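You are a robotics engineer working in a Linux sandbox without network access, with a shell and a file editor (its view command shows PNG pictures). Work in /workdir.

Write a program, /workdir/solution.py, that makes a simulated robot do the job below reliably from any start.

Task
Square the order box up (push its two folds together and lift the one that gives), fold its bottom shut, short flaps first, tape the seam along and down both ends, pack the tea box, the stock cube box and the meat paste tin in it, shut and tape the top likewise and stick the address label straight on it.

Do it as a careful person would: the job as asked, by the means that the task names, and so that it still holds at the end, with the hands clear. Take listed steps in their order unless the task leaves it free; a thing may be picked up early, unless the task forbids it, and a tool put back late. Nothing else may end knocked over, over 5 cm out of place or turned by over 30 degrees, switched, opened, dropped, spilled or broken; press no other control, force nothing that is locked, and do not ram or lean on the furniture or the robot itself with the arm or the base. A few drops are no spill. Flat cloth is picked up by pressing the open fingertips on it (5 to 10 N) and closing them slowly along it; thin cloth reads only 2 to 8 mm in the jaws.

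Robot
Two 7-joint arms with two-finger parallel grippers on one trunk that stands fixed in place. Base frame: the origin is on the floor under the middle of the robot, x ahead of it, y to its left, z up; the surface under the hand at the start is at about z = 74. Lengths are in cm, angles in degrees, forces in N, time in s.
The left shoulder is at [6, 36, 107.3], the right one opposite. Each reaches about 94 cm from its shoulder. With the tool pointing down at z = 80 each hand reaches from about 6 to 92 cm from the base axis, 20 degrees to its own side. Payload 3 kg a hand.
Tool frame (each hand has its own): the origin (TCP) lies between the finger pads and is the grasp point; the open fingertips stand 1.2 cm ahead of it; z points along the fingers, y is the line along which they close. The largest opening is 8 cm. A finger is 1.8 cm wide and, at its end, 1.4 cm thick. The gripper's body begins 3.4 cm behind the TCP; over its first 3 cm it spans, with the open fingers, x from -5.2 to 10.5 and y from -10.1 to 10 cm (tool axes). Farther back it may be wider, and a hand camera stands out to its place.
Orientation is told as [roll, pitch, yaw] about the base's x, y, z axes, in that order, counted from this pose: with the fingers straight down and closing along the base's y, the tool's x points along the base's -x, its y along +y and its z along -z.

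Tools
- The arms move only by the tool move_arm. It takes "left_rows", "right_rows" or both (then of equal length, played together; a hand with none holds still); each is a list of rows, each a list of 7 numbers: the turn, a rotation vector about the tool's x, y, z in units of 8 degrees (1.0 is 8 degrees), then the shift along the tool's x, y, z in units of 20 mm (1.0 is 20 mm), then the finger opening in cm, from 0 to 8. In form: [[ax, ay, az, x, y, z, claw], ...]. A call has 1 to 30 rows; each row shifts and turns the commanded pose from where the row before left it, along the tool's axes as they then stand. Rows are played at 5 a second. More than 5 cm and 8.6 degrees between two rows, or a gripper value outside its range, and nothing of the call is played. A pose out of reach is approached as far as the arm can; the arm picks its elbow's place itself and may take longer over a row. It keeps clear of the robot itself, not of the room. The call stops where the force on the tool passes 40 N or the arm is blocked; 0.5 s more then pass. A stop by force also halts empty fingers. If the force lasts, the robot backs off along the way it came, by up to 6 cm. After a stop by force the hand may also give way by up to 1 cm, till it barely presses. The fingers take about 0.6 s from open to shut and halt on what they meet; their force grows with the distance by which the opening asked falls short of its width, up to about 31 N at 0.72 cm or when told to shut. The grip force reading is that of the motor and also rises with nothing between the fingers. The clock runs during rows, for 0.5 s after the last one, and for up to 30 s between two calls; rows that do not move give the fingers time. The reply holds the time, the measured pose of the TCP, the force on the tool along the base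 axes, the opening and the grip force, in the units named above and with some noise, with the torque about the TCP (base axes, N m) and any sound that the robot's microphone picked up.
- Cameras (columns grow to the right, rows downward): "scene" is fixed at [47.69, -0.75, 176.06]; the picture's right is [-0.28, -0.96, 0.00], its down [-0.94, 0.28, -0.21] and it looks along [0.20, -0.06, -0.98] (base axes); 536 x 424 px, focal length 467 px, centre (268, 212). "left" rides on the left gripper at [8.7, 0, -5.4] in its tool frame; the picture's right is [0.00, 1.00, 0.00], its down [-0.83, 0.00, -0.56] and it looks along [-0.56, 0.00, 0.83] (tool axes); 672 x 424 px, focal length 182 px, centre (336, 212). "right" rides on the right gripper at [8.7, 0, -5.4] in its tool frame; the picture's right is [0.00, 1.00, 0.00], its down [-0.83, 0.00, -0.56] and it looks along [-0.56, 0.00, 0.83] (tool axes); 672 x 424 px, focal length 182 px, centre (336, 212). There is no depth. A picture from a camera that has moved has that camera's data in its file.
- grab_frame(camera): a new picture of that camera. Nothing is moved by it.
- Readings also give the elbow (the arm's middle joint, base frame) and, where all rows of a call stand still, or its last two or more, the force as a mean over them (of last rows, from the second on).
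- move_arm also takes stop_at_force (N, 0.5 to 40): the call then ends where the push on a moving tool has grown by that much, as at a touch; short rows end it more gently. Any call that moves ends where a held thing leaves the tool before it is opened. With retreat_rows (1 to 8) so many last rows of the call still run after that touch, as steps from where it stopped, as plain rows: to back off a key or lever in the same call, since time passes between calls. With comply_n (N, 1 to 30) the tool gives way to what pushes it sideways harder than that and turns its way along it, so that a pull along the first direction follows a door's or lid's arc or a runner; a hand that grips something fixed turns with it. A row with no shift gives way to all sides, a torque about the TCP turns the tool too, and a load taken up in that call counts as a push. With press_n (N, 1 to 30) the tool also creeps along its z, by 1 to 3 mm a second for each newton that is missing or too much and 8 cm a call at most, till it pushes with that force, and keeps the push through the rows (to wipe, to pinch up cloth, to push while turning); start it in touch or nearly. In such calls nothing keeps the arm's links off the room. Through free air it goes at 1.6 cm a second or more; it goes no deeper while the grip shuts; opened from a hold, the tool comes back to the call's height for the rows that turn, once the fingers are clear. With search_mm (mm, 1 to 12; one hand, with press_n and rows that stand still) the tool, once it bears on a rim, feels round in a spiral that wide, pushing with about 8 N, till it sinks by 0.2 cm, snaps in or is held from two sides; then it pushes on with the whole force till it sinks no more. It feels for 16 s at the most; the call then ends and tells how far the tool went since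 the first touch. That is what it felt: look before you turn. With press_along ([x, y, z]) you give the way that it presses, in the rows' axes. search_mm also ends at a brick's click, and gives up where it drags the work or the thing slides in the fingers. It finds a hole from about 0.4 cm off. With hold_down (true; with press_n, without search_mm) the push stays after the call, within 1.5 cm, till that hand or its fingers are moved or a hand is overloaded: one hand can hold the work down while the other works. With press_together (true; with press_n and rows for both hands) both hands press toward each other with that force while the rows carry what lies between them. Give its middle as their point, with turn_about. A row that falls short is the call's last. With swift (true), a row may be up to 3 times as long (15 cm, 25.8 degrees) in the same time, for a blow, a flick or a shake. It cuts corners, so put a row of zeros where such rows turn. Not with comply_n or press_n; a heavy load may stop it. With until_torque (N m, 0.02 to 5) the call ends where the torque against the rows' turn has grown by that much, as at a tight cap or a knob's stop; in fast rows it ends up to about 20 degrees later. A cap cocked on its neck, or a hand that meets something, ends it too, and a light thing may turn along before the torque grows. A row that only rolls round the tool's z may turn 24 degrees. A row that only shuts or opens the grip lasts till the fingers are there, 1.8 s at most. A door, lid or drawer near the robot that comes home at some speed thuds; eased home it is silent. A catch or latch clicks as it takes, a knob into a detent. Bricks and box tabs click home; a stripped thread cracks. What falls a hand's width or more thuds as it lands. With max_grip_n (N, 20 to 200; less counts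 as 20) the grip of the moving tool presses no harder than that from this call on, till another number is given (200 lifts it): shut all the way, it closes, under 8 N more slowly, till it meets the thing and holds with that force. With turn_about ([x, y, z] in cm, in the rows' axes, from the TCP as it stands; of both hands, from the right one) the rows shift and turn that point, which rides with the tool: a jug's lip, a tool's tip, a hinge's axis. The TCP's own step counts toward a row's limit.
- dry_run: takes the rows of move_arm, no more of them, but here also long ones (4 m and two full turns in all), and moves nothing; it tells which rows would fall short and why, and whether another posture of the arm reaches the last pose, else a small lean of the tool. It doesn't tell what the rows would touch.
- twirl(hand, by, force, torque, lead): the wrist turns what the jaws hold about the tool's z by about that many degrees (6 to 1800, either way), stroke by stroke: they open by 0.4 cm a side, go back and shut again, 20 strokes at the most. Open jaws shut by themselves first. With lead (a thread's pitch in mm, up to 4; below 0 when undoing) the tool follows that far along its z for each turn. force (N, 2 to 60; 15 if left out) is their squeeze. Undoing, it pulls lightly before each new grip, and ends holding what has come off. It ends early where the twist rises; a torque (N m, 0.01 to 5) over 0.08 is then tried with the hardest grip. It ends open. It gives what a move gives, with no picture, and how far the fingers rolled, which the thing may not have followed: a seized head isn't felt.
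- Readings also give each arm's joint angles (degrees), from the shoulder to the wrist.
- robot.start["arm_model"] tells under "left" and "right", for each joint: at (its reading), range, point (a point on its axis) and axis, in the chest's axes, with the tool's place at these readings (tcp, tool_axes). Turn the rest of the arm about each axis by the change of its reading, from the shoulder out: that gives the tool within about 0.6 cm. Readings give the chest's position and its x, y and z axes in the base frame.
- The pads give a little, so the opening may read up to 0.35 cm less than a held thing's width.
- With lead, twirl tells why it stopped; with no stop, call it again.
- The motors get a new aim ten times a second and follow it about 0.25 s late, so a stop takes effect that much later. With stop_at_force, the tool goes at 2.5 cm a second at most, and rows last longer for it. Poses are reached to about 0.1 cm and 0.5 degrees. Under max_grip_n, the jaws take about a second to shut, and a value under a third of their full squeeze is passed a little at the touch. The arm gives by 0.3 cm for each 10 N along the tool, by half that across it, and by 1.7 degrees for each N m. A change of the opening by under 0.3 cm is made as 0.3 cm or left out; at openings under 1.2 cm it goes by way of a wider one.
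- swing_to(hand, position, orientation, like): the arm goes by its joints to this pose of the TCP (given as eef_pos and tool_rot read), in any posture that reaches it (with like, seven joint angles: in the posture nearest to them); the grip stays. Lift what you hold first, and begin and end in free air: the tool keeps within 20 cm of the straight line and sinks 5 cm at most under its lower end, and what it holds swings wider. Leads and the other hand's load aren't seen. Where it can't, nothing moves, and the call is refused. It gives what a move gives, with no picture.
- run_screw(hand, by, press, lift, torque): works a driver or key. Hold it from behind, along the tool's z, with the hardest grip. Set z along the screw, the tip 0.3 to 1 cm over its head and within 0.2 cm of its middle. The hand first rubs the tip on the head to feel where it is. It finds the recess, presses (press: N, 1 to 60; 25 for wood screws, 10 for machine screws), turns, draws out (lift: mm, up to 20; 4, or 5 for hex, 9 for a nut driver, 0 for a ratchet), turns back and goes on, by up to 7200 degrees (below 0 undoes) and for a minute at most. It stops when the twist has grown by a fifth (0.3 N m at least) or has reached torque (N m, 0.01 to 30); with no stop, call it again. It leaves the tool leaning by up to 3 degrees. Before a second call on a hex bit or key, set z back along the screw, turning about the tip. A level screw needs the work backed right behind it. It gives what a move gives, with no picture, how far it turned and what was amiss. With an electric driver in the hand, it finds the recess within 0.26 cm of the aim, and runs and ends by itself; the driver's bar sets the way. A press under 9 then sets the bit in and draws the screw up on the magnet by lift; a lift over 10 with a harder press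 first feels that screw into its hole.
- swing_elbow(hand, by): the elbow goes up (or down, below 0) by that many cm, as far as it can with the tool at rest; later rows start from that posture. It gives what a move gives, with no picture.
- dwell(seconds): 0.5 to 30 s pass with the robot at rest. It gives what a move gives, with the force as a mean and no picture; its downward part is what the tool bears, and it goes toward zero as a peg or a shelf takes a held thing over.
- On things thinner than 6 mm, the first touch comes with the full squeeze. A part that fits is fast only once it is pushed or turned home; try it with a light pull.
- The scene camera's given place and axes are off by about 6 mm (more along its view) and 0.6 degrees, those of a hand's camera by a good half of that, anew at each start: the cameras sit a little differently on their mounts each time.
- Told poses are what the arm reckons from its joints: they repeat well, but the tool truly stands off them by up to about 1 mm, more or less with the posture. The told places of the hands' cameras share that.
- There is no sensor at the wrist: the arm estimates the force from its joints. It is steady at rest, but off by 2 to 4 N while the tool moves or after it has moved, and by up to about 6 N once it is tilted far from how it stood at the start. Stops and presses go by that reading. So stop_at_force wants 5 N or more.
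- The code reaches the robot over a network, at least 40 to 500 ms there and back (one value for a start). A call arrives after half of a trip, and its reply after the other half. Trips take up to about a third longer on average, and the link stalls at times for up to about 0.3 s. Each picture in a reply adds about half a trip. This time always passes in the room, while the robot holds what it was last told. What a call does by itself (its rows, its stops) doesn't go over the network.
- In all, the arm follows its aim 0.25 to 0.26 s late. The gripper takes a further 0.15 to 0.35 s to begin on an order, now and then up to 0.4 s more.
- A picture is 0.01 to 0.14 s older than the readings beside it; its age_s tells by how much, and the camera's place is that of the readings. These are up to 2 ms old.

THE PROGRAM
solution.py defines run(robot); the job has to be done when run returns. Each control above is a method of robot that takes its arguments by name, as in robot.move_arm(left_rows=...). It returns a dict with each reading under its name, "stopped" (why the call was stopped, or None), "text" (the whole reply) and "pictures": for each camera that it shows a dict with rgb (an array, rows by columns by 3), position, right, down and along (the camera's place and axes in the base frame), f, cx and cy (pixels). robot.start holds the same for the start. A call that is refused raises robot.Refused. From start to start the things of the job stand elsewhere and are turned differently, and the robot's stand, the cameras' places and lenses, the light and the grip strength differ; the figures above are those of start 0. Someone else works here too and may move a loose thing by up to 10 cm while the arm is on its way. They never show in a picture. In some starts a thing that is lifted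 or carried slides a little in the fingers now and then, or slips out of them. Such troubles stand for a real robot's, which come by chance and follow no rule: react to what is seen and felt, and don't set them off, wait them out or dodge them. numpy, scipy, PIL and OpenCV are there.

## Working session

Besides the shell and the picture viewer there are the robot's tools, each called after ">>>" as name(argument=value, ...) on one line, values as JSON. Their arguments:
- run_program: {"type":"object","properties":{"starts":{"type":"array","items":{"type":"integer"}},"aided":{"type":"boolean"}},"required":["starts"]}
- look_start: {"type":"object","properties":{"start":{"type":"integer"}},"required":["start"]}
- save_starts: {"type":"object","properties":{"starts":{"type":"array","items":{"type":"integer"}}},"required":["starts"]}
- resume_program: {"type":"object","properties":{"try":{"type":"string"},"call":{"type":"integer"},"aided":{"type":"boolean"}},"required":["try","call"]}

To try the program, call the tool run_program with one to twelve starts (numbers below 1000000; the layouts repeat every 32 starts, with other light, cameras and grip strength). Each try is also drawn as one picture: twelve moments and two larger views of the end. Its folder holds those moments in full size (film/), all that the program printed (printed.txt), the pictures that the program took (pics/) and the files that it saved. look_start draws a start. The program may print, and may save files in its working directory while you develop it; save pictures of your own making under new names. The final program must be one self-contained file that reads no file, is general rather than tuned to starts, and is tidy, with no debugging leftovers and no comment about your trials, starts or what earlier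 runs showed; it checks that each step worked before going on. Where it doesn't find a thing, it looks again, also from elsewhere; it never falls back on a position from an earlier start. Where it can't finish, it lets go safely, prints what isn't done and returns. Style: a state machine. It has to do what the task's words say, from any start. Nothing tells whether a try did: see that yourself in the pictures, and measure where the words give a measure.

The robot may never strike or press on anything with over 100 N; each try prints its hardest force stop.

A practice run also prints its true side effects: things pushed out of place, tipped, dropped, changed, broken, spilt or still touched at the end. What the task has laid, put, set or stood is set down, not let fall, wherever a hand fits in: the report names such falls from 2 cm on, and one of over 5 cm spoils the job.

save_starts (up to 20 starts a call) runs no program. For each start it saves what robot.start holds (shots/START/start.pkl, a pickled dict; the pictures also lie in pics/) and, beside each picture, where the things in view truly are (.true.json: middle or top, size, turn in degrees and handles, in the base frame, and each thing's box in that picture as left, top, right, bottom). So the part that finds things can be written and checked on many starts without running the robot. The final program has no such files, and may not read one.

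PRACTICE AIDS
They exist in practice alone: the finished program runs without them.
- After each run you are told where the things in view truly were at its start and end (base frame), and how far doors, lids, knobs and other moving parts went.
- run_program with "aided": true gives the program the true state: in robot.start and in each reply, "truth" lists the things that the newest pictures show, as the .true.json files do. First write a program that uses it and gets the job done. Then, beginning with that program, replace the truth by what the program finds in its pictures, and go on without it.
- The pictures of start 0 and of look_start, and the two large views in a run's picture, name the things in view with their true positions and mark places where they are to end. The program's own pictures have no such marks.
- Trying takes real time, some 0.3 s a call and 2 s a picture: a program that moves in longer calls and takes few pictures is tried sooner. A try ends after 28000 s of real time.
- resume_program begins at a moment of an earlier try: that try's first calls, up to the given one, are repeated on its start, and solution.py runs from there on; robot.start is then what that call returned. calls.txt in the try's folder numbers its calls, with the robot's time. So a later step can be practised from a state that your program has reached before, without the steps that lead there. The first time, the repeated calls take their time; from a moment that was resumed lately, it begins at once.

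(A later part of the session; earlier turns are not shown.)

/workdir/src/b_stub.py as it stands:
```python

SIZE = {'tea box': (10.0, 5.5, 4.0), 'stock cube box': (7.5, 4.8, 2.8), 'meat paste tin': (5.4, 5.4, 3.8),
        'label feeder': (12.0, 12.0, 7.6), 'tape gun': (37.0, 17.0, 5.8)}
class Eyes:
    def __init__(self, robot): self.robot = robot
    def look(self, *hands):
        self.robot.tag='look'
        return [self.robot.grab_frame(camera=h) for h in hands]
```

```bash
cd /workdir; sed -n 330,640p src/c_job.py; cat src/d_dev.py; cat mk.py
```

```text
        arms.move([hands(0, 1.5)], step=2)
        check(arms.move([hands(angle) for angle in range(0, 61, 10)], step=1, stop_at_force=15),
              'the long flaps jammed on the short ones')
        arms.move([hands(angle) for angle in (70, 80, 90, 98)], step=1)
        arms.move([hands(angle) for angle in range(80, 19, -10)], step=1)
        arms.move([hands(20, 3, 10)])
        self.done.append('fold the top shut' if self.upright else 'fold the bottom shut')
        return 'tape'

    def tape(self):
        self.find_box('long flaps ajar')
        self.hold_flaps()
        self.take_gun()
        self.run_tape()
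        self.return_gun()
        self.rise(self.deck + 12, 'left')
        self.done.append('tape the top' if self.upright else 'tape the bottom')
        return 'label' if self.upright else 'turn_upright'

    def hold_flaps(self):
        """The left hand holds both long flaps down near the robot's end."""
        def pose(up):
            return placing((0.9, 0, 1.2), self.box.point(-8, 0, self.deck + up),
                           rot(self.box.across, -25) @ axes(-Z, -self.box.along))

        self.arms.travel([{'left': pose(10)}], claw=8)
        unloaded = self.arms.force('left')
        check(self.arms.go('left', pose(-0.2), step=1), 'the long flaps would not go down')
        self.arms.bear_down('left', 22, unloaded)

    def hold_edge(self):
        """The left hand moves out of the gun's way and holds the box by its left edge."""
        arms, box = self.arms, self.box

        def pose(across, up):
            return placing((-0.9, 0, 1.2), box.point(2, across, self.deck + up),
                           axes(-box.across * sind(55) - Z * cosd(55), Z))

        position, tool_axes = arms.aim['left']
        aside = position + 8 * Z + 24 * box.across
        arms.go('left', (position + 5 * Z, tool_axes), (aside, axes(-Z, -box.along)), step=3)
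        arms.travel([{'left': p} for p in ((aside, axes(-Z, -box.across)), pose(15, 4), pose(7.6, 1.2))], claw=6)
        unloaded = arms.force('left')
        arms.go('left', pose(7.6, -0.2), step=0.4)
        arms.bear_down('left', 20, unloaded)

    def gun_grip(self, gun, up=0.0):
        return gun.point(up=2.9 + up), axes(-Z, -gun.along)

    def take_gun(self):
        arms = self.arms
        arms.travel([{'right': shifted(self.gun_grip(self.things['tape gun'], 22), -6 * X)}], claw=8)
        gun = self.things['tape gun'] = self.eyes.thing('tape gun', ['right'])
        arms.travel([{'right': self.gun_grip(gun, 6)}], claw=5)
        check(arms.go('right', self.gun_grip(gun), step=0.5, stop_at_force=10), 'the hand came down on the tape gun')
        check(abs(arms.grip('right', 0, max_grip_n=200) - HANDLE_WIDTH) < 0.25, 'the jaws missed the tape gun')
        self.eyes.thing('tape gun', ['right'])
        arms.go('right', self.gun_grip(gun, 18), step=2.5)
        self.eyes.thing('tape gun', ['right'])

    def gun_waiting(self):
        return self.box.point(4, -28, 29), axes(self.box.across, Z)

    def run_tape(self):
        """Roll the tape up the far end, along the seam and down the near end, and cut it."""
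        arms, box = self.arms, self.box
        roller = ROLLER.copy()
        tail = -6.1

        def gun(along, up, tilt=0.0, across=0.0):
            return placing(roller, box.point(along, across, self.deck + up),
                           rot(box.across, -tilt) @ axes(box.across, Z))

        def roll(*points, **options):
            arrived = arms.go('right', *[gun(*point) for point in points], pivot=roller, **options)
            check(abs(arms.width('right') - HANDLE_WIDTH) < 0.4, 'the tape gun twisted in the jaws')
            return arrived

        def roller_at():
            offset = arms.point('right', roller) - box.point(up=self.deck)
            return offset @ box.along, offset[2]

        arms.travel([{'right': pose} for pose in (self.gun_waiting(), gun(15.5, -2, 0, -15), gun(15.5, tail))],
                    step=2.5, turn=6)
        arms.sync('right')
        self.eyes.thing('tape gun', ['right'])
        wall = HALF_LENGTH + ROLLER_RADIUS
        roll((wall - 0.95, tail), (wall - 0.95, -0.6), step=0.5)
        check('rip' in arms.heard, 'the tape did not take on the far end')
        roll((wall - 0.95, 0.85), (wall - 1.1, 1.35), (12, 1.6, 10), step=0.4, turn=4)
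        roll((12, 0.3, 10), step=0.1, stop_at_force=6)
        roller[0] -= roller_at()[1] - ROLLER_RADIUS
        level = ROLLER_RADIUS - 0.22
        roll((12, level + 0.05, 10), (10, level, 18), (6, level, 20), step=0.5)
        self.hold_edge()
        roll((-10, level, 20), step=0.7)
        check('rip' in arms.heard, 'the tape did not take along the seam')
        roll((-11, level, 40), (-11.5, level - 0.25, 60), (-12.2, level - 0.35, 78), step=0.4, turn=5)
        roll((-13.5, 0.5, 78), (-14, -0.3, 78), (-14, -0.9, 78), step=0.3)
        roll(*[(-14, -0.9, 78)] * 5, press_n=6, press_along=(gun(0, 0, 78)[1].T @ box.along).tolist())
        arms.sync('right')
        wall = roller_at()[0] + 0.45
        check(wall < -11, 'the roller found no near end')
        roll((wall, tail, 78), step=0.5)
        check('rip' in arms.heard, 'the tape did not take on the near end')
        for tilt in (46, 41, 37, 33):
            roll((wall, tail, tilt), step=0.5, turn=3)
            if 'snap' in arms.heard:
                break
        check('snap' in arms.heard, 'the tape was not cut')
        roll((wall - 5, tail, tilt), step=1)
        arms.go('right', gun(wall - 5, 0, tilt), gun(wall - 5, 0, 10, -24), step=2.5, turn=6)

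    def return_gun(self):
        arms = self.arms
        arms.travel([{'right': self.gun_waiting()}, {'right': self.gun_grip(self.gun_home, 18)},
                     {'right': self.gun_grip(self.gun_home, 3)}], step=2.5, turn=6)
        self.eyes.thing('tape gun', ['right'])
        arms.go('right', self.gun_grip(self.gun_home, -0.2), step=0.3, stop_at_force=7)
        arms.grip('right', 5)
        self.rise(24, 'right')
        self.things['tape gun'] = self.gun_home

    def turn_upright(self):
        """Clamp the box by its long walls and turn it over, resting it on its end half way."""
        arms, box = self.arms, self.find_box('shut')
        first_hold, last_hold, off_centre = 13.2, 9.0, 3.0
        clamp = Clamp(box.moved(-off_centre), HALF_WIDTH, first_hold, rolls=(-35, -35), gap=2)
        arms.travel([clamp.but(height=28, gap=5).poses()], claw=4.5)
        check(arms.move([clamp.poses()], step=2), 'a hand met something beside the box')
        unloaded = arms.squeeze(box.across)
        clamp = self.tighten(clamp.but(gap=-0.4), unloaded)
        clamp = self.quarter_turn(clamp, unloaded, self.bench, HALF_LENGTH + off_centre)

        clamp = clamp.but(spot=self.bench.moved(self.deck - first_hold - last_hold), height=HALF_LENGTH + off_centre,
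                          rolls=(-90, -90))
        arms.travel([clamp.but(turn=turn).poses() for turn in (75, 0)], turn=8)
        unloaded = arms.squeeze(box.across)
        clamp = self.tighten(clamp.but(turn=0, gap=-0.4), unloaded)
        # In line with the right arm, the open box leaves room for its wrist between the flaps.
        packing = replace(self.bench, yaw=bearing(self.bench.centre - SHOULDER['right']) - 10)
        self.let_go(self.quarter_turn(clamp, unloaded, packing.moved(off_centre), last_hold))
        self.box, self.upright = packing, True
        return 'pack'

    def pack(self):
        name = next(name for name in STOWAGE if name not in self.packed)
        self.find_box('open')
        self.things[name] = self.eyes.thing(name, SIDE)
        hand = STOWAGE[name].hand
        if not self.grips(hand, name, self.things[name]):
            self.drag(hand, name)
            return 'pack'
        swing = self.pick(hand, name)
        self.stow(hand, name, swing)
        self.packed.append(name)
        del self.things[name]
        if len(self.packed) < len(STOWAGE):
            return 'pack'
        self.done.append('pack the goods')
        return 'turn_lengthwise'

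    def room(self, points, name):
        """How far the points keep from the box and from all things but the one named."""
        blocks = [(spot, SIZE[other]) for other, spot in self.things.items() if other != name]
        blocks.append((self.box, (2 * HALF_LENGTH, 2 * HALF_WIDTH, self.deck + FLAP)))
        return min(clearance(points, *block) for block in blocks)

    def grips(self, hand, name, spot, margin=0.4):
        """The ways to take one of the goods from that spot, the best first, as (swing, pose)."""
        stowage = STOWAGE[name]
        easy = bearing(spot.centre - SHOULDER[hand]) - 30 * SIDE[hand]
        outline = gripper_outline(min(8, SIZE[name][1] + 2.4))
        ways = []
        for turn in range(0, 360, 20 if stowage.tilt else 180):
            swing = easy + wrap(spot.yaw + turn - easy)
            tool_axes = pointing_down(swing, stowage.tilt)
            position = spot.point(up=stowage.grip_height) + stowage.overhang * heading(swing)
            room = min(self.room(position + outline @ tool_axes.T, name), spare_reach(hand, (position, tool_axes)))
            if room > margin and abs(swing - easy) < 125:
                ways.append((abs(swing - easy) / 100 - min(room, 2), swing, (position, tool_axes)))
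        return [way[1:] for way in sorted(ways, key=lambda way: way[0])]

    def drag(self, hand, name):
        """Slide one of the goods, with the fingertips on its top, to where the hand can take it."""
        arms, spot, size = self.arms, self.things[name], SIZE[name]
        corners = np.array([spot.point(a * size[0] / 2, b * size[1] / 2, 1) for a, b in product((-1, 0, 1), repeat=2)])
        tight = min(self.room(corners, name), 1) - 0.1

        def helps(shift):
            goal = Spot(spot.x + shift[0], spot.y + shift[1], spot.yaw)
            return (goal.x >= min(spot.x, self.box.x - 7) and self.grips(hand, name, goal, margin=1.5)
                    and all(self.room(corners + k * shift, name) > tight for k in (0.2, 0.4, 0.6, 0.8, 1)))

        shifts = sorted((np.array([dx, dy, 0.0]) for dx, dy in product(range(-16, 17, 2), repeat=2)), key=np.linalg.norm)
        shift = next(filter(helps, shifts), None)
        check(shift is not None, f'there is no room to take the {name}')
        ahead = bearing(spot.centre - SHOULDER[hand])
        top = spot.point(up=size[2]) + unit(shift) * 1.2 + spot.along * (unit(shift) @ spot.along) * (size[0] - size[1]) / 2
        poses = [placing((0.9, 0, 1.2), top, rot(heading(ahead + 90), -10) @ pointing_down(ahead - SIDE[hand] * turn))
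                 for turn in range(-30, 91, 15)]
        outline = gripper_outline(1)
        pose = max(poses, key=lambda pose: min(3, *(self.room(pose[0] + k * shift + outline @ pose[1].T, name)
                                                    for k in (0, 0.5, 1))))
        arms.travel([{hand: shifted(pose, 22 * Z - 8 * heading(ahead))}, {hand: shifted(pose, 2 * Z)}], claw=1)
        arms.go(hand, shifted(pose, -0.4 * Z), step=0.3, stop_at_force=6)
        arms.sync(hand)
        arms.shift({hand: shift}, step=0.6, press_n=7, press_along=(pose[1].T @ -Z).tolist())
        self.rise(24, hand)

    def pick(self, hand, name):
        arms, width = self.arms, SIZE[name][1]
        swing, pose = self.grips(hand, name, self.things[name])[0]
        arms.travel([{hand: (pose[0] + 26 * Z - 6 * X, pointing_down(swing / 2))}, {hand: shifted(pose, 11 * Z)}])
        self.things[name] = self.eyes.thing(name, [hand])
        ways = self.grips(hand, name, self.things[name], margin=0)
        check(ways, f'there is no room to take the {name}')
        swing, pose = min(ways, key=lambda way: np.linalg.norm(turn_between(pose[1], way[1][1])))
        arms.travel([{hand: shifted(pose, 4 * Z)}], claw=min(8, width + 2.4))
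        check(arms.go(hand, pose, step=0.5, stop_at_force=8), f'the hand came down on the {name}')
        check(abs(arms.grip(hand, 0, max_grip_n=20) - width + 0.1) < 0.4, f'the jaws missed the {name}')
        arms.go(hand, shifted(pose, 8 * Z), step=2)
        check(abs(arms.width(hand) - width + 0.1) < 0.4, f'the {name} slipped from the jaws')
        return swing

    def stow(self, hand, name, swing):
        arms, box, stowage = self.arms, self.box, STOWAGE[name]
        width = SIZE[name][1]
        final_swing = box.yaw - 90 * SIDE[hand]
        lean = rot(box.across, stowage.lean)
        tool_axes = lean @ pointing_down(final_swing, stowage.tilt)
        # It comes down on the lower edge of its far side.
        edge = lean @ (stowage.overhang * SIDE[hand] * box.across + width / 2 * box.along - stowage.grip_height * Z)
        position = box.point(stowage.place[0] + width / 2, stowage.place[1], 2 * BOARD + stowage.spare) - edge
        entry = box.point(0.65 * (position - box.centre) @ box.along, (position - box.centre) @ box.across, 25)
        start = arms.aim[hand][0]
        arms.travel([{hand: (start + (TABLE + 25 - start[2]) * Z - 3 * X, pointing_down(swing, stowage.tilt))},
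                     {hand: ((start + entry) / 2 * (1, 1, 0) + (TABLE + 26) * Z,
                             pointing_down((swing + final_swing) / 2, stowage.tilt))},
                     {hand: (entry, tool_axes)}], step=3)
        self.eyes.thing(name, [hand])
        check(arms.go(hand, (entry - 14 * Z, tool_axes), (position + 4 * Z, tool_axes), step=0.5, stop_at_force=8),
              f'the {name} met the box on its way in')
        for _ in range(3):
            arms.go(hand, (position, tool_axes), step=0.3, stop_at_force=6)
            short = arms.pose(hand)[0][2] - position[2]
            if short < 1.5:
                break
            position = position + 0.4 * unit(box.along + np.sign(stowage.place[1]) * box.across)
            arms.go(hand, shifted(arms.aim[hand], 0.6 * Z), (position + (short + 0.6) * Z, tool_axes), step=0.5)
        arms.grip(hand, width + 0.9 + stowage.lean / 12)
        arms.go(hand, (position + 4 * Z, tool_axes), (entry - 14 * Z, tool_axes), (entry, tool_axes), step=1.5)
        self.eyes.thing(name, [hand])

    def label(self):
        """Pinch the end that stands out of the feeder and lay the label down, far end first."""
        arms = self.arms
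        self.find_box('shut')

        def pose(spot, along, up, pitch, ahead):
            """The point that far ahead of the TCP goes to the place given."""
            return placing((0, 0, ahead), spot.point(along, 0, up),
                           axes(spot.along * cosd(pitch) - Z * sind(pitch), spot.across))

        label = self.eyes.thing('label', SIDE)
        arms.travel([{'left': pose(label, -3.8, 13, 50, 9)}], claw=5)
        label = self.eyes.thing('label', ['left'])
        check(arms.go('left', pose(label, -3.8, 7.8, 50, 5), pose(label, -3.8, 7.8, 50, 1.2), step=0.5, stop_at_force=8),
              'the hand met something at the feeder')
        arms.go('left', pose(label, -1.9, 7.65, 50, 3.3), step=0.4, claw=2.5)
        arms.grip('left', 0)
        arms.go('left', pose(label, -1.9, 11, 50, 3.3), pose(label, -6, self.deck + 11, 50, 3.3), step=1.5)

        flap = self.box.moved(0, 4.3)
        arms.travel([{'left': pose(flap, 6.6, self.deck + 4, 45, 10.9)}], step=3)
        self.box = self.eyes.box('shut', self.box, True)
        flap = self.box.moved(0, 4.3)
        arms.go('left', pose(flap, 6.6, self.deck + 2, 45, 10.9), pose(flap, 6.6, self.deck + 0.8, 45, 10.9),
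                pose(flap, 2.2, self.deck + 1.6, 50, 7.1), pose(flap, -1.6, self.deck + 0.15, 60, 3.3), step=0.4)
        arms.grip('left', 2.5)
        arms.go('left', pose(flap, -1.6, self.deck + 0.15, 60, 7.5), step=0.4)
        arms.go('left', pose(flap, -1.6, self.deck + 8, 60, 7.5))
        return 'smooth_label'

    def smooth_label(self):
        """Rub the label on from its middle outward, by spreading the fingertips on it."""
        arms = self.arms
        self.find_box('shut')
        label = self.eyes.thing('label', SIDE)
        for across in (0.9, -0.9, 2.7, -2.7):
            touch = placing((0, 0, 1.2), label.point(0, across, self.deck), pointing_down(label.yaw - 90))
            arms.travel([{'left': shifted(touch, 1.5 * Z)}])
            arms.grip('left', 0.3)
            unloaded = arms.force('left')
            arms.go('left', shifted(touch, -0.3 * Z), step=0.4)
            arms.bear_down('left', 12, unloaded)
            arms.grip('left', 8)
            arms.go('left', shifted(touch, 1.5 * Z))
        self.find_box('shut')
        self.eyes.thing('label', SIDE)
        self.done.append('stick the label on')
        return None


def run(robot):
    Job(robot).run()

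# ================= development harness =================
import pickle, json, base64, traceback
LOG=open('log.txt','w')
def log(*a): print(*a,file=LOG,flush=True)
def r1(v,n=1): return str(np.round(np.asarray(v,float),n).tolist()).replace(', ',',')
class Spy:
    def __init__(s,r,n=0):
        s.r=r; s.start=r.start; s.Refused=r.Refused; s.n=n; s.truth={}; s.npic=0; s.last=None; s.shots=[]; s.note(r.start); s.clock=r.start.get('clock',0); s.tag=''
    def note(s,o):
        for x in o.get('truth') or []: s.truth[x['name']]=x
    def __getattr__(s,k):
        f=getattr(s.r,k)
        def g(**kw):
            s.n+=1; o=f(**kw); s.note(o)
            if 'left_eef_pos' in o: s.last={a:b for a,b in o.items() if a.endswith(('eef_pos','tool_rot','width'))}
            s.clock=o.get('clock',s.clock)
            if k=='move_arm':
                t=f"{s.n} t{s.clock:.0f}"
                for h in SIDE:
                    if h+'_rows' in kw: t+=f" {h[0]}{r1(np.array(o[h+'_eef_pos'])-[0,0,74])} F{np.round(o[h+'_wrist_force']).astype(int).tolist()} w{o[h+'_width']:.2f}{r1(o[h+'_tool_rot']) if JOINTS else ''}".replace(', ',',')+(f" q{np.round(o[h+'_joint angles']).astype(int).tolist()}".replace(', ',',') if JOINTS or o['stopped'] and 'changed by' not in o['stopped'] else '')
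                ex=[l for l in o['text'].split('\n') if not l.startswith(('left','right','chest','clock','stop'))]
                st=o['stopped'] or ''
                log(t,'TOUCH' if 'changed by as much' in st else st[:200],' | '.join(ex)[:200])
            elif k=='grab_frame':
                p=o['pictures'][kw['camera']]; s.npic+=1
                s.shots.append(dict(n=s.n,cam=kw['camera'],tag=s.tag,truth=o.get('truth'),known=dict(s.truth),last=s.last,**{a:np.array(p[a]) for a in ('position','right','down','along','f','cx','cy')}))
                pickle.dump(s.shots,open('shots.pkl','wb'))
            elif k=='swing_to': log(s.n,'swing',kw['hand'],np.round(o[kw['hand']+'_joint angles']).astype(int).tolist())
            elif k=='dry_run': log(s.n,'dry',o['text'][:150])
            return o
        return g
    def state(s):
        o=''
        for n,t in sorted(s.truth.items()):
            if 'now' in t and abs(t['now'])>1.5 and n not in('order box back wall','order box right wall'): o+=''.join(w[0] for w in n.split()[2:])+f"{t['now']:.0f} "
        t=s.truth.get('order box')
        return o+str(t and (t['centre'],t['yaw'],t['tilt']))
def true_box(T,shape,near):
    t=T['order box']; c=np.array(t['centre'])
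    if shape=='flat':
        a=t['yaw']+90; return Spot(*(c-8.5*heading(a+90))[:2],a)
    if shape=='lying':
        a=t['yaw']+90; return Spot(*(c-8.85*cosd(T['order box left wall']['now'])*heading(a+90))[:2],a)
    l,r,k=[np.array(T[f'order box {n} wall']['centre']) for n in ('left','right','back')]
    a=near.yaw+wrap(bearing(l-r)-near.yaw,180)
    return Spot(*((l+r)/2)[:2],a)
def true_thing(T,name):
    if name=='tape gun':
        t=T['red tape gun']; return Spot(*(np.array(t['handles'][0])+6.1*heading(t['yaw']))[:2],t['yaw'])
    if name=='label':
        t=T['address label']; return Spot(*t['centre'][:2],t['yaw']+90)
    t=T[name]; return Spot(*t['centre'][:2],t['yaw'])
# truth checks
class TrueEyes(Eyes):
    def box(s,shape,near,upright):
        s.robot.tag=f'box:{shape}:{int(upright)}'
        for h in SIDE: s.robot.grab_frame(camera=h)
        b=true_box(s.robot.truth,shape,near); log('   BOX',shape,r1([b.x,b.y,b.yaw]),s.robot.state()); return b
    def thing(s,name,hands):
        s.robot.tag='thing:'+name
        if len(hands)==1: s.robot.grab_frame(camera=list(hands)[0])
        t=s.robot.truth[{'tape gun':'red tape gun','label':'address label'}.get(name,name)]; log('   THING',name,t['centre'],t['yaw'],t['tilt'])
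        return true_thing(s.robot.truth,name)
class DevJob(Job):
    def step(s,state):
        spy=s.arms.robot
        d={k:v for k,v in s.__dict__.items() if k not in('arms','eyes')}
        e={k:v for k,v in s.eyes.__dict__.items() if k!='robot' and k!='arms'}
        blob=plain(dict(state=state,job=d,eyes=e,claw=s.arms.claw,aim=s.arms.aim,reading={k:v for k,v in s.arms.reading.items() if k not in('pictures','truth','arm_model')},truth=spy.truth,n=spy.n))
        pickle.dump(blob,open(f'state_{spy.n}.pkl','wb'))
        log(f'== {state} call {spy.n} t{spy.clock:.0f}')
        if state in STOP and s.started: raise SystemExit
        s.started=True
        try: return super().step(state)
        except Setback as e:
            log('SETBACK',e)
            if HALT: print('SETBACK',state,e); raise SystemExit
            raise
def plain(x):
    if isinstance(x,Spot): return ('Spot',x.x,x.y,x.yaw)
    if isinstance(x,dict): return {k:plain(v) for k,v in x.items()}
    return x
def unplain(x):
    if isinstance(x,tuple) and len(x)==4 and isinstance(x[0],str) and x[0]=='Spot': return Spot(*x[1:])
    if isinstance(x,dict): return {k:unplain(v) for k,v in x.items()}
    return x
def run(robot):
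    B=unplain(pickle.loads(base64.b64decode(RESUME))) if RESUME else None
    spy=Spy(robot,B['n'] if B else 0)
    if B: spy.start=B['reading']; spy.truth={**B['truth'],**spy.truth}
    job=DevJob(spy)
    if TRUE: job.eyes.__class__=TrueEyes
    if B:
        job.__dict__.update(B['job']); job.eyes.__dict__.update(B['eyes']); job.arms.claw=B['claw']; job.arms.aim=B['aim']
    job.started=False
    try:
        if 'experiment' in globals(): experiment(job,spy)
        else: job.run(*([B['state']] if B else []))
    except SystemExit: pass
    except Exception: print(traceback.format_exc()[-900:])
    log('END',spy.state())
import sys,argparse,base64,glob,os
p=argparse.ArgumentParser(); p.add_argument('-r',nargs=2); p.add_argument('--stop',default=''); p.add_argument('--final',action='store_true'); p.add_argument('--see',action='store_true'); p.add_argument('--go',action='store_true'); p.add_argument('-j',action='store_true'); p.add_argument('-e')
a=p.parse_args(); S='/workdir/src/'
vis='b_vision.py' if os.path.exists(S+'b_vision.py') else 'b_stub.py'
s=''.join(open(S+f).read() for f in ('a_base.py',vis,'c_job.py'))
if not a.final:
    R=''
    if a.r:
        d="/workdir/runs/"+a.r[0]; R=base64.b64encode(open(f'{d}/state_{a.r[1]}.pkl','rb').read()).decode(); print(d,a.r[1])
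    s+=f"\nRESUME={R!r}; STOP={a.stop.split(',')!r}; TRUE={not a.see}; HALT={not a.go}; JOINTS={a.j}\n"+open(S+'d_dev.py').read()
    if a.e: s+=open(a.e).read()
open('/workdir/solution.py','w').write(s); compile(s,'solution.py','exec')
```

```bash
cd /workdir; cat data.py ev.py mont.py chk.py; cat ev5.py; ls runs | tail -20; nproc
```

```text
import pickle,glob,json,numpy as np
from PIL import Image
def shots(d):
    S=pickle.load(open(d+'/shots.pkl','rb'))
    F=[f for f in sorted(glob.glob(d+'/pics/*.png')) if not f.split('/')[-1].startswith('000_')]
    assert len(F)==len(S),(d,len(F),len(S))
    for s,f in zip(S,F):
        assert s['cam'] in f
        s['file']=f
    return S
def pic(s):
    return dict(s,rgb=np.array(Image.open(s['file']).convert('RGB')))
import sys,glob,time,os,pickle
exec(open('src/a_base.py').read()); exec(open('src/b_vision.py').read())
_d=open('src/d_dev.py').read(); exec(_d[_d.index('def true_box'):_d.index('# truth checks')])
from data import *
from mont import mont
np.set_printoptions(precision=2,suppress=True,linewidth=200)
def run_views(d):
    S=shots(d); E=Cameras(None); f=d+'/errors.pkl'
    if os.path.exists(f): E.errors=pickle.load(open(f,'rb'))
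    else:
        E.calibrate([View(s['cam'],pic(s)) for s in S[:12]]); pickle.dump(E.errors,open(f,'wb'))
    return S,lambda i:View(S[i]['cam'],pic(S[i])).correct(E.errors[S[i]['cam']])
def draw(s,v,faces,values,height=0,sc=1,base=None):
    im=(pic(s)['rgb'][:262] if base is None else base).copy(); im=cv2.resize(im,None,fx=sc,fy=sc,interpolation=cv2.INTER_CUBIC)
    for f in faces:
        p=(v.project(f@rot(Z,values[2]).T+(values[0],values[1],TABLE+height))+.5)*sc-.5
        cv2.polylines(im,[np.round(np.clip(p,-5000,5000)*8).astype(np.int32)],True,(0,255,255),1,cv2.LINE_AA,3)
    return im
def err(v,t,per=360): 
    d=np.array(v[:2])-[t.x,t.y]; return np.array([d@t.along[:2],d@t.across[:2],wrap(v[2]-t.yaw,per)])
import sys,cv2,numpy as np
from data import *
def mont(ims,out='v/a.png',nc=4,sc=1.0):
    ims=[cv2.resize(i,None,fx=sc,fy=sc,interpolation=cv2.INTER_AREA if sc<1 else cv2.INTER_CUBIC) for i in ims]
    h=max(i.shape[0] for i in ims); w=max(i.shape[1] for i in ims); nr=-(-len(ims)//nc)
    W=np.zeros((h*nr,w*nc,3),np.uint8)
    for k,i in enumerate(ims): W[k//nc*h:k//nc*h+i.shape[0],k%nc*w:k%nc*w+i.shape[1]]=i
    cv2.imwrite(out,W[...,::-1])
if __name__=='__main__':
    S=shots(sys.argv[1]); ims=[]
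    for i in map(int,sys.argv[2].split(',')):
        im=pic(S[i])['rgb'][:380].copy(); cv2.putText(im,f"{i} {S[i]['tag'][-18:]}",(5,370),0,.7,(255,255,0),2); ims.append(im)
    mont(ims,nc=int(sys.argv[3]),sc=float(sys.argv[4]))
import json,pickle
exec(open('src/a_base.py').read()); exec(open('src/b_stub.py').read()); exec(open('src/c_job.py').read())
from lay import layout
def reach(hand,pose):
    v=SHOULDER[hand]-(pose[0]-20.7*pose[1][:,2]); al=v@pose[1][:,2]
    return 70.5-np.hypot(al,np.sqrt(v@v-al*al)-8.8)
def things(k):
    T,M,a,u,v=layout(k); o={}
    for n in ('tea box','stock cube box','meat paste tin','label feeder'):
        if n in T: o[n]=Spot(*T[n]['centre'][:2],T[n]['yaw'])
    if 'red tape gun' in T:
        t=T['red tape gun']; o['tape gun']=Spot(*(np.array(t['handles'][0])+6.1*heading(t['yaw']))[:2],t['yaw'])
    return Spot(*M,a),o,T
if __name__=='__main__':
  for k in range(32):
    b,th,T=things(k); tube=b.moved(0,-6.5)
    c=Clamp(tube.moved(-1.2),HALF_LENGTH,12.0,rolls=(-55,-25))
    P=c.but(height=10.7).poses(2,5); Q=c.but(height=29).poses(3,6)
    cl=[min((round(clearance(P[h][0]+gripper_outline(4.5)@P[h][1].T,s,SIZE[n]),1),n[:4]) for n,s in th.items()) for h in SIDE]
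    lf=T.get('order box leaflet')
    print(k,'blank %.0f %.0f %.0f'%astuple(b),'reach',[round(min(reach(h,P[h]),reach(h,Q[h]))) for h in SIDE],cl,'gun',np.round(astuple(th['tape gun'])).astype(int).tolist() if 'tape gun' in th else None, lf and (lf['centre'][:2],lf['yaw']))
from ev import *
R={}
for d in sorted(glob.glob('runs/062*')):
    S,V=run_views(d)
    for i,s in enumerate(S):
        if s['tag'].startswith('box') and s['cam']=='left':
            _,shape,up=s['tag'].split(':'); T=S[i+1]['known']; deck=10.64 if up=='1' else 18.87
            t=true_box(T,shape,Spot(0,0,-45)); vs=[V(i),V(i+1)]; t0=time.time(); near=around(Spot(t.x+4,t.y-5,t.yaw+7),12,20); o=''
            if shape in('flat','lying'):
                for m,a in ((partial(lying_tube,2),()),(lying_tube,(63,))):
                    sp,q=locate(vs,'card',m,near,a,tries=2); o+=f" {q.mean():.2f}"
                o+=str(err(astuple(see_box(vs,[shape],near,0)[1]),t))
            elif up=='0' or i>47 or d[-1]=='0':
                for sh,a in FLAP_ANGLES.items():
                    sp,q=locate(vs,'card',partial(standing_box,deck),near,(90,*a),tries=2); o+=f" {q.mean():.2f}"
                if shape in('shut','long flaps ajar'):
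                    P=lambda al,ac,dn:np.mean([v.sample(v.strength,v.project(t.point(al,ac,deck-dn))[None]) for v in vs])
                    o+=f" tape {see_tape(vs,t,deck)} {P(-5,.6,0):.2f} {P(-5,-6,0):.2f} {P(-12.35,.6,2):.2f} {P(-12.35,-6,2):.2f}"
            if i in(12,33,38,43):
                for n in LOOKS:
                    sp=see_thing(vs,n); tt=true_thing(T,n)
                    R.setdefault(n,[]).append('-' if sp is None else f"{sp.distance(tt):.1f}")
            if o: R.setdefault(shape+up,[]).append(f"{d[14:]:>2} {i:2}{o} |")
for k,r in R.items(): print(k); print(' '.join(r))
051_start2
052_start2
053_start2
054_start2
055_start2
056_start2
057_start2
058_start2
059_start2
060_start0
060_start15
060_start29
061_start2
062_start0
062_start15
062_start16
062_start29
062_start3
062_start5
063_start0
2
```

View /workdir/start0/pics/000_scene.png

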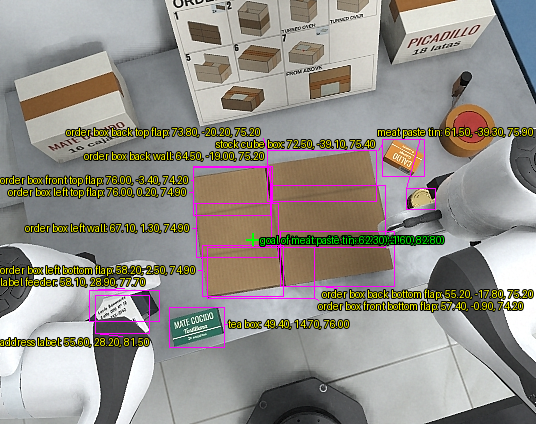

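```bash
cd /workdir; cat lay.py; python chk.py; cat runs/062_start0/log.txt | cut -c1-170 | awk '/^==|BOX/' 
```

```text
import pickle,numpy as np,json
def layout(k):
    T={}
    for c in ('scene','left','right'):
        d=json.load(open(f'/workdir/shots/{k}/pics/000_{c}.true.json'))
        for x in (d if isinstance(d,list) else d.get('things',d)): T[x['name']]=x
    if 'order box' in T: t=T['order box']; a=t['yaw']+90; c=np.array(t['centre'][:2]); off=-8.5
    else:
        t=T['order box left wall']; a=np.degrees(np.arctan2(-t['axis'][1],-t['axis'][0])); c=np.array(t['centre'][:2]); off=-12
    r=np.radians(a); u=np.array([np.cos(r),np.sin(r)]); v=np.array([-u[1],u[0]])
    return T,c+off*v,a,u,v
if __name__=='__main__':
  for k in range(32):
    T,M,a,u,v=layout(k)
    o=f"{k:2d} M({M[0]:.0f},{M[1]:3.0f}) a{a:3.0f}"
    for n in ('tea box','label feeder','stock cube box','meat paste tin','red tape gun','order box leaflet'):
        if n in T: d=np.array(T[n]['centre'][:2])-M; o+=f" {n.split()[-1 if 'leaf' in n else 0][:2]}({d@u:3.0f},{d@v:3.0f})"
    print(o)
0 blank 66 -11 -7 reach [14, 21] [(np.float64(4.9), 'labe'), (np.float64(2.0), 'meat')] gun None None
1 blank 73 -5 -3 reach [10, 13] [(np.float64(2.9), 'tea '), (np.float64(0.8), 'tape')] gun [82, -47, 4] None
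2 blank 68 -4 12 reach [21, 7] [(np.float64(4.0), 'tea '), (np.float64(2.9), 'stoc')] gun None None
3 blank 60 -14 6 reach [22, 15] [(np.float64(4.4), 'tea '), (np.float64(0.8), 'meat')] gun [63, -61, -5] None
4 blank 62 -17 13 reach [20, 7] [(np.float64(3.8), 'tea '), (np.float64(0.0), 'tape')] gun [61, -59, -5] None
5 blank 72 -5 9 reach [16, 5] [(np.float64(1.7), 'labe'), (np.float64(0.0), 'tape')] gun [78, -48, -2] None
6 blank 63 1 -4 reach [20, 24] [(np.float64(7.3), 'labe'), (np.float64(2.7), 'meat')] gun None ([94.9, -5.9], -84.0)
7 blank 71 -17 7 reach [11, 3] [(np.float64(3.4), 'tea '), (np.float64(2.4), 'stoc')] gun None None
8 blank 74 -19 0 reach [6, 6] [(np.float64(3.7), 'labe'), (np.float64(1.4), 'meat')] gun None None
9 blank 69 -2 3 reach [17, 12] [(np.float64(3.3), 'tea '), (np.float64(0.0), 'tape')] gun [68, -42, -4] None
10 blank 64 -9 0 reach [19, 18] [(np.float64(3.7), 'labe'), (np.float64(0.8), 'meat')] gun [64, -52, 10] None
11 blank 63 -12 -1 reach [18, 18] [(np.float64(6.3), 'labe'), (np.float64(1.0), 'meat')] gun None None
12 blank 57 -21 5 reach [20, 15] [(np.float64(3.8), 'tea '), (np.float64(2.3), 'tape')] gun [67, -66, 10] None
13 blank 68 1 0 reach [17, 16] [(np.float64(3.7), 'labe'), (np.float64(0.8), 'meat')] gun None None
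14 blank 66 5 -2 reach [19, 20] [(np.float64(3.1), 'tea '), (np.float64(2.6), 'meat')] gun None None
15 blank 74 -4 0 reach [11, 10] [(np.float64(3.7), 'labe'), (np.float64(1.0), 'tape')] gun [74, -47, 10] None
16 blank 73 -22 15 reach [9, -6] [(np.float64(6.7), 'tea '), (np.float64(-1.2), 'tape')] gun [68, -59, -2] None
17 blank 61 -22 -4 reach [14, 17] [(np.float64(4.0), 'tea '), (np.float64(2.3), 'tape')] gun [62, -67, 17] None
18 blank 68 -11 5 reach [16, 10] [(np.float64(3.5), 'tea '), (np.float64(2.3), 'tape')] gun [73, -57, 21] None
19 blank 74 -9 -0 reach [10, 9] [(np.float64(3.7), 'labe'), (np.float64(1.2), 'meat')] gun None None
20 blank 68 -20 10 reach [14, 3] [(np.float64(3.8), 'tea '), (np.float64(3.3), 'stoc')] gun None None
21 blank 68 -4 0 reach [16, 15] [(np.float64(3.7), 'labe'), (np.float64(1.0), 'tape')] gun [69, -47, 10] None
22 blank 66 -9 6 reach [19, 12] [(np.float64(6.3), 'labe'), (np.float64(1.8), 'stoc')] gun [66, -55, 19] None
23 blank 67 -20 7 reach [13, 6] [(np.float64(4.3), 'tea '), (np.float64(0.8), 'meat')] gun [65, -66, 13] None
24 blank 62 -3 12 reach [26, 12] [(np.float64(4.9), 'tea '), (np.float64(1.8), 'stoc')] gun [68, -52, 26] None
25 blank 64 -14 -0 reach [17, 16] [(np.float64(3.2), 'tea '), (np.float64(0.8), 'meat')] gun [64, -57, 10] None
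26 blank 64 -4 -0 reach [20, 20] [(np.float64(3.7), 'labe'), (np.float64(1.8), 'meat')] gun None None
27 blank 66 -10 18 reach [21, 2] [(np.float64(11.7), 'tea '), (np.float64(2.2), 'meat')] gun None None
28 blank 68 -12 -11 reach [10, 22] [(np.float64(4.0), 'labe'), (np.float64(1.6), 'meat')] gun [70, -60, 9] None
29 blank 72 -11 0 reach [11, 10] [(np.float64(0.2), 'labe'), (np.float64(2.3), 'tape')] gun [75, -56, 9] None
30 blank 60 -9 -14 reach [16, 31] [(np.float64(7.8), 'labe'), (np.float64(2.0), 'meat')] gun None None
31 blank 64 2 6 reach [24, 16] [(np.float64(4.1), 'labe'), (np.float64(2.3), 'stoc')] gun [64, -47, 10] None
== survey call 0 t0
   BOX flat [65.7,-10.5,-7.0] lw2 ([66.7, -2.1, 74.2], -97.0, 0)
== square call 21 t16
   BOX flat [65.7,-10.5,-7.0] lw2 ([66.7, -2.1, 74.2], -97.0, 0)
== stand_on_end call 33 t48
   BOX lying [65.0,-16.7,-7.0] lw62 ([65.5, -12.6, 74.2], -97.0, 0)
== fold_short_flaps call 47 t77
   BOX open [62.3,-9.5,-91.4] lw90 ([53.6, -9.4, 87.6], -91.0, 90)
== turn_lengthwise call 57 t103
   BOX short flaps shut [62.6,-9.8,-94.5] lbf100 lw88 rbf100 ([53.9, -8.7, 87.6], -94.0, 90)
== fold_long_flaps call 67 t119
   BOX short flaps shut [62.0,-9.6,-11.6] lbf96 lw88 rbf97 ([59.9, -18.0, 87.6], -12.0, 90)
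== tape call 76 t137
   BOX long flaps ajar [62.0,-9.6,-11.4] bbf44 fbf44 lbf92 lw88 rbf96 ([59.9, -18.1, 87.6], -11.0, 90)
== turn_upright call 121 t236
   BOX shut [62.2,-9.9,-9.9] bbf90 fbf90 lbf91 lw88 rbf96 ([60.4, -18.4, 87.6], -10.0, 90)
== pack call 138 t278
   BOX open [62.0,-9.5,14.3] bbf90 fbf90 lbf90 lw88 rbf92 ([64.4, -17.8, 79.2], -166.0, 90)
== pack call 155 t314
   BOX open [62.0,-9.8,14.0] bbf90 fbf90 lbf90 lw88 rbf90 ([64.5, -18.1, 79.2], -166.0, 90)
== pack call 172 t349
   BOX open [62.0,-9.8,14.0] bbf90 fbf90 lbf90 lw88 rbf90 ([64.5, -18.1, 79.2], -166.0, 90)
== turn_lengthwise call 189 t384
   BOX open [62.0,-9.8,14.0] bbf90 fbf90 lbf90 lw88 rbf90 ([64.5, -18.1, 79.2], -166.0, 90)
== fold_short_flaps call 199 t401
   BOX open [62.0,-9.6,-11.6] bbf90 fbf90 lbf90 lw88 rbf90 ([60.6, -18.2, 79.2], 168.0, 90)
== fold_long_flaps call 209 t426
   BOX short flaps shut [62.0,-9.6,-11.8] bbf90 fbf90 lbf90 ltf91 lw88 rbf90 rtf91 ([60.5, -18.2, 79.2], 168.0, 90)
== tape call 219 t450
   BOX long flaps ajar [62.0,-9.6,-11.8] bbf90 btf44 fbf90 ftf45 lbf90 ltf91 lw88 rbf90 rtf91 ([60.5, -18.2, 79.2], 168.0, 90)
== label call 266 t551
   BOX shut [62.0,-9.6,-11.9] bbf90 btf90 fbf90 ftf90 lbf90 ltf91 lw88 rbf90 rtf91 ([60.6, -18.2, 79.2], 168.0, 90)
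   BOX shut [62.0,-9.6,-11.9] bbf90 btf90 fbf90 ftf90 lbf90 ltf91 lw88 rbf90 rtf91 ([60.6, -18.2, 79.2], 168.0, 90)
== smooth_label call 282 t582
   BOX shut [62.0,-9.6,-11.9] bbf90 btf90 fbf90 ftf90 lbf90 ltf91 lw88 rbf90 rtf91 ([60.6, -18.2, 79.2], 168.0, 90)
   BOX shut [62.0,-9.6,-11.9] bbf90 btf90 fbf90 ftf90 lbf90 ltf91 lw88 rbf90 rtf91 ([60.6, -18.2, 79.2], 168.0, 90)
```

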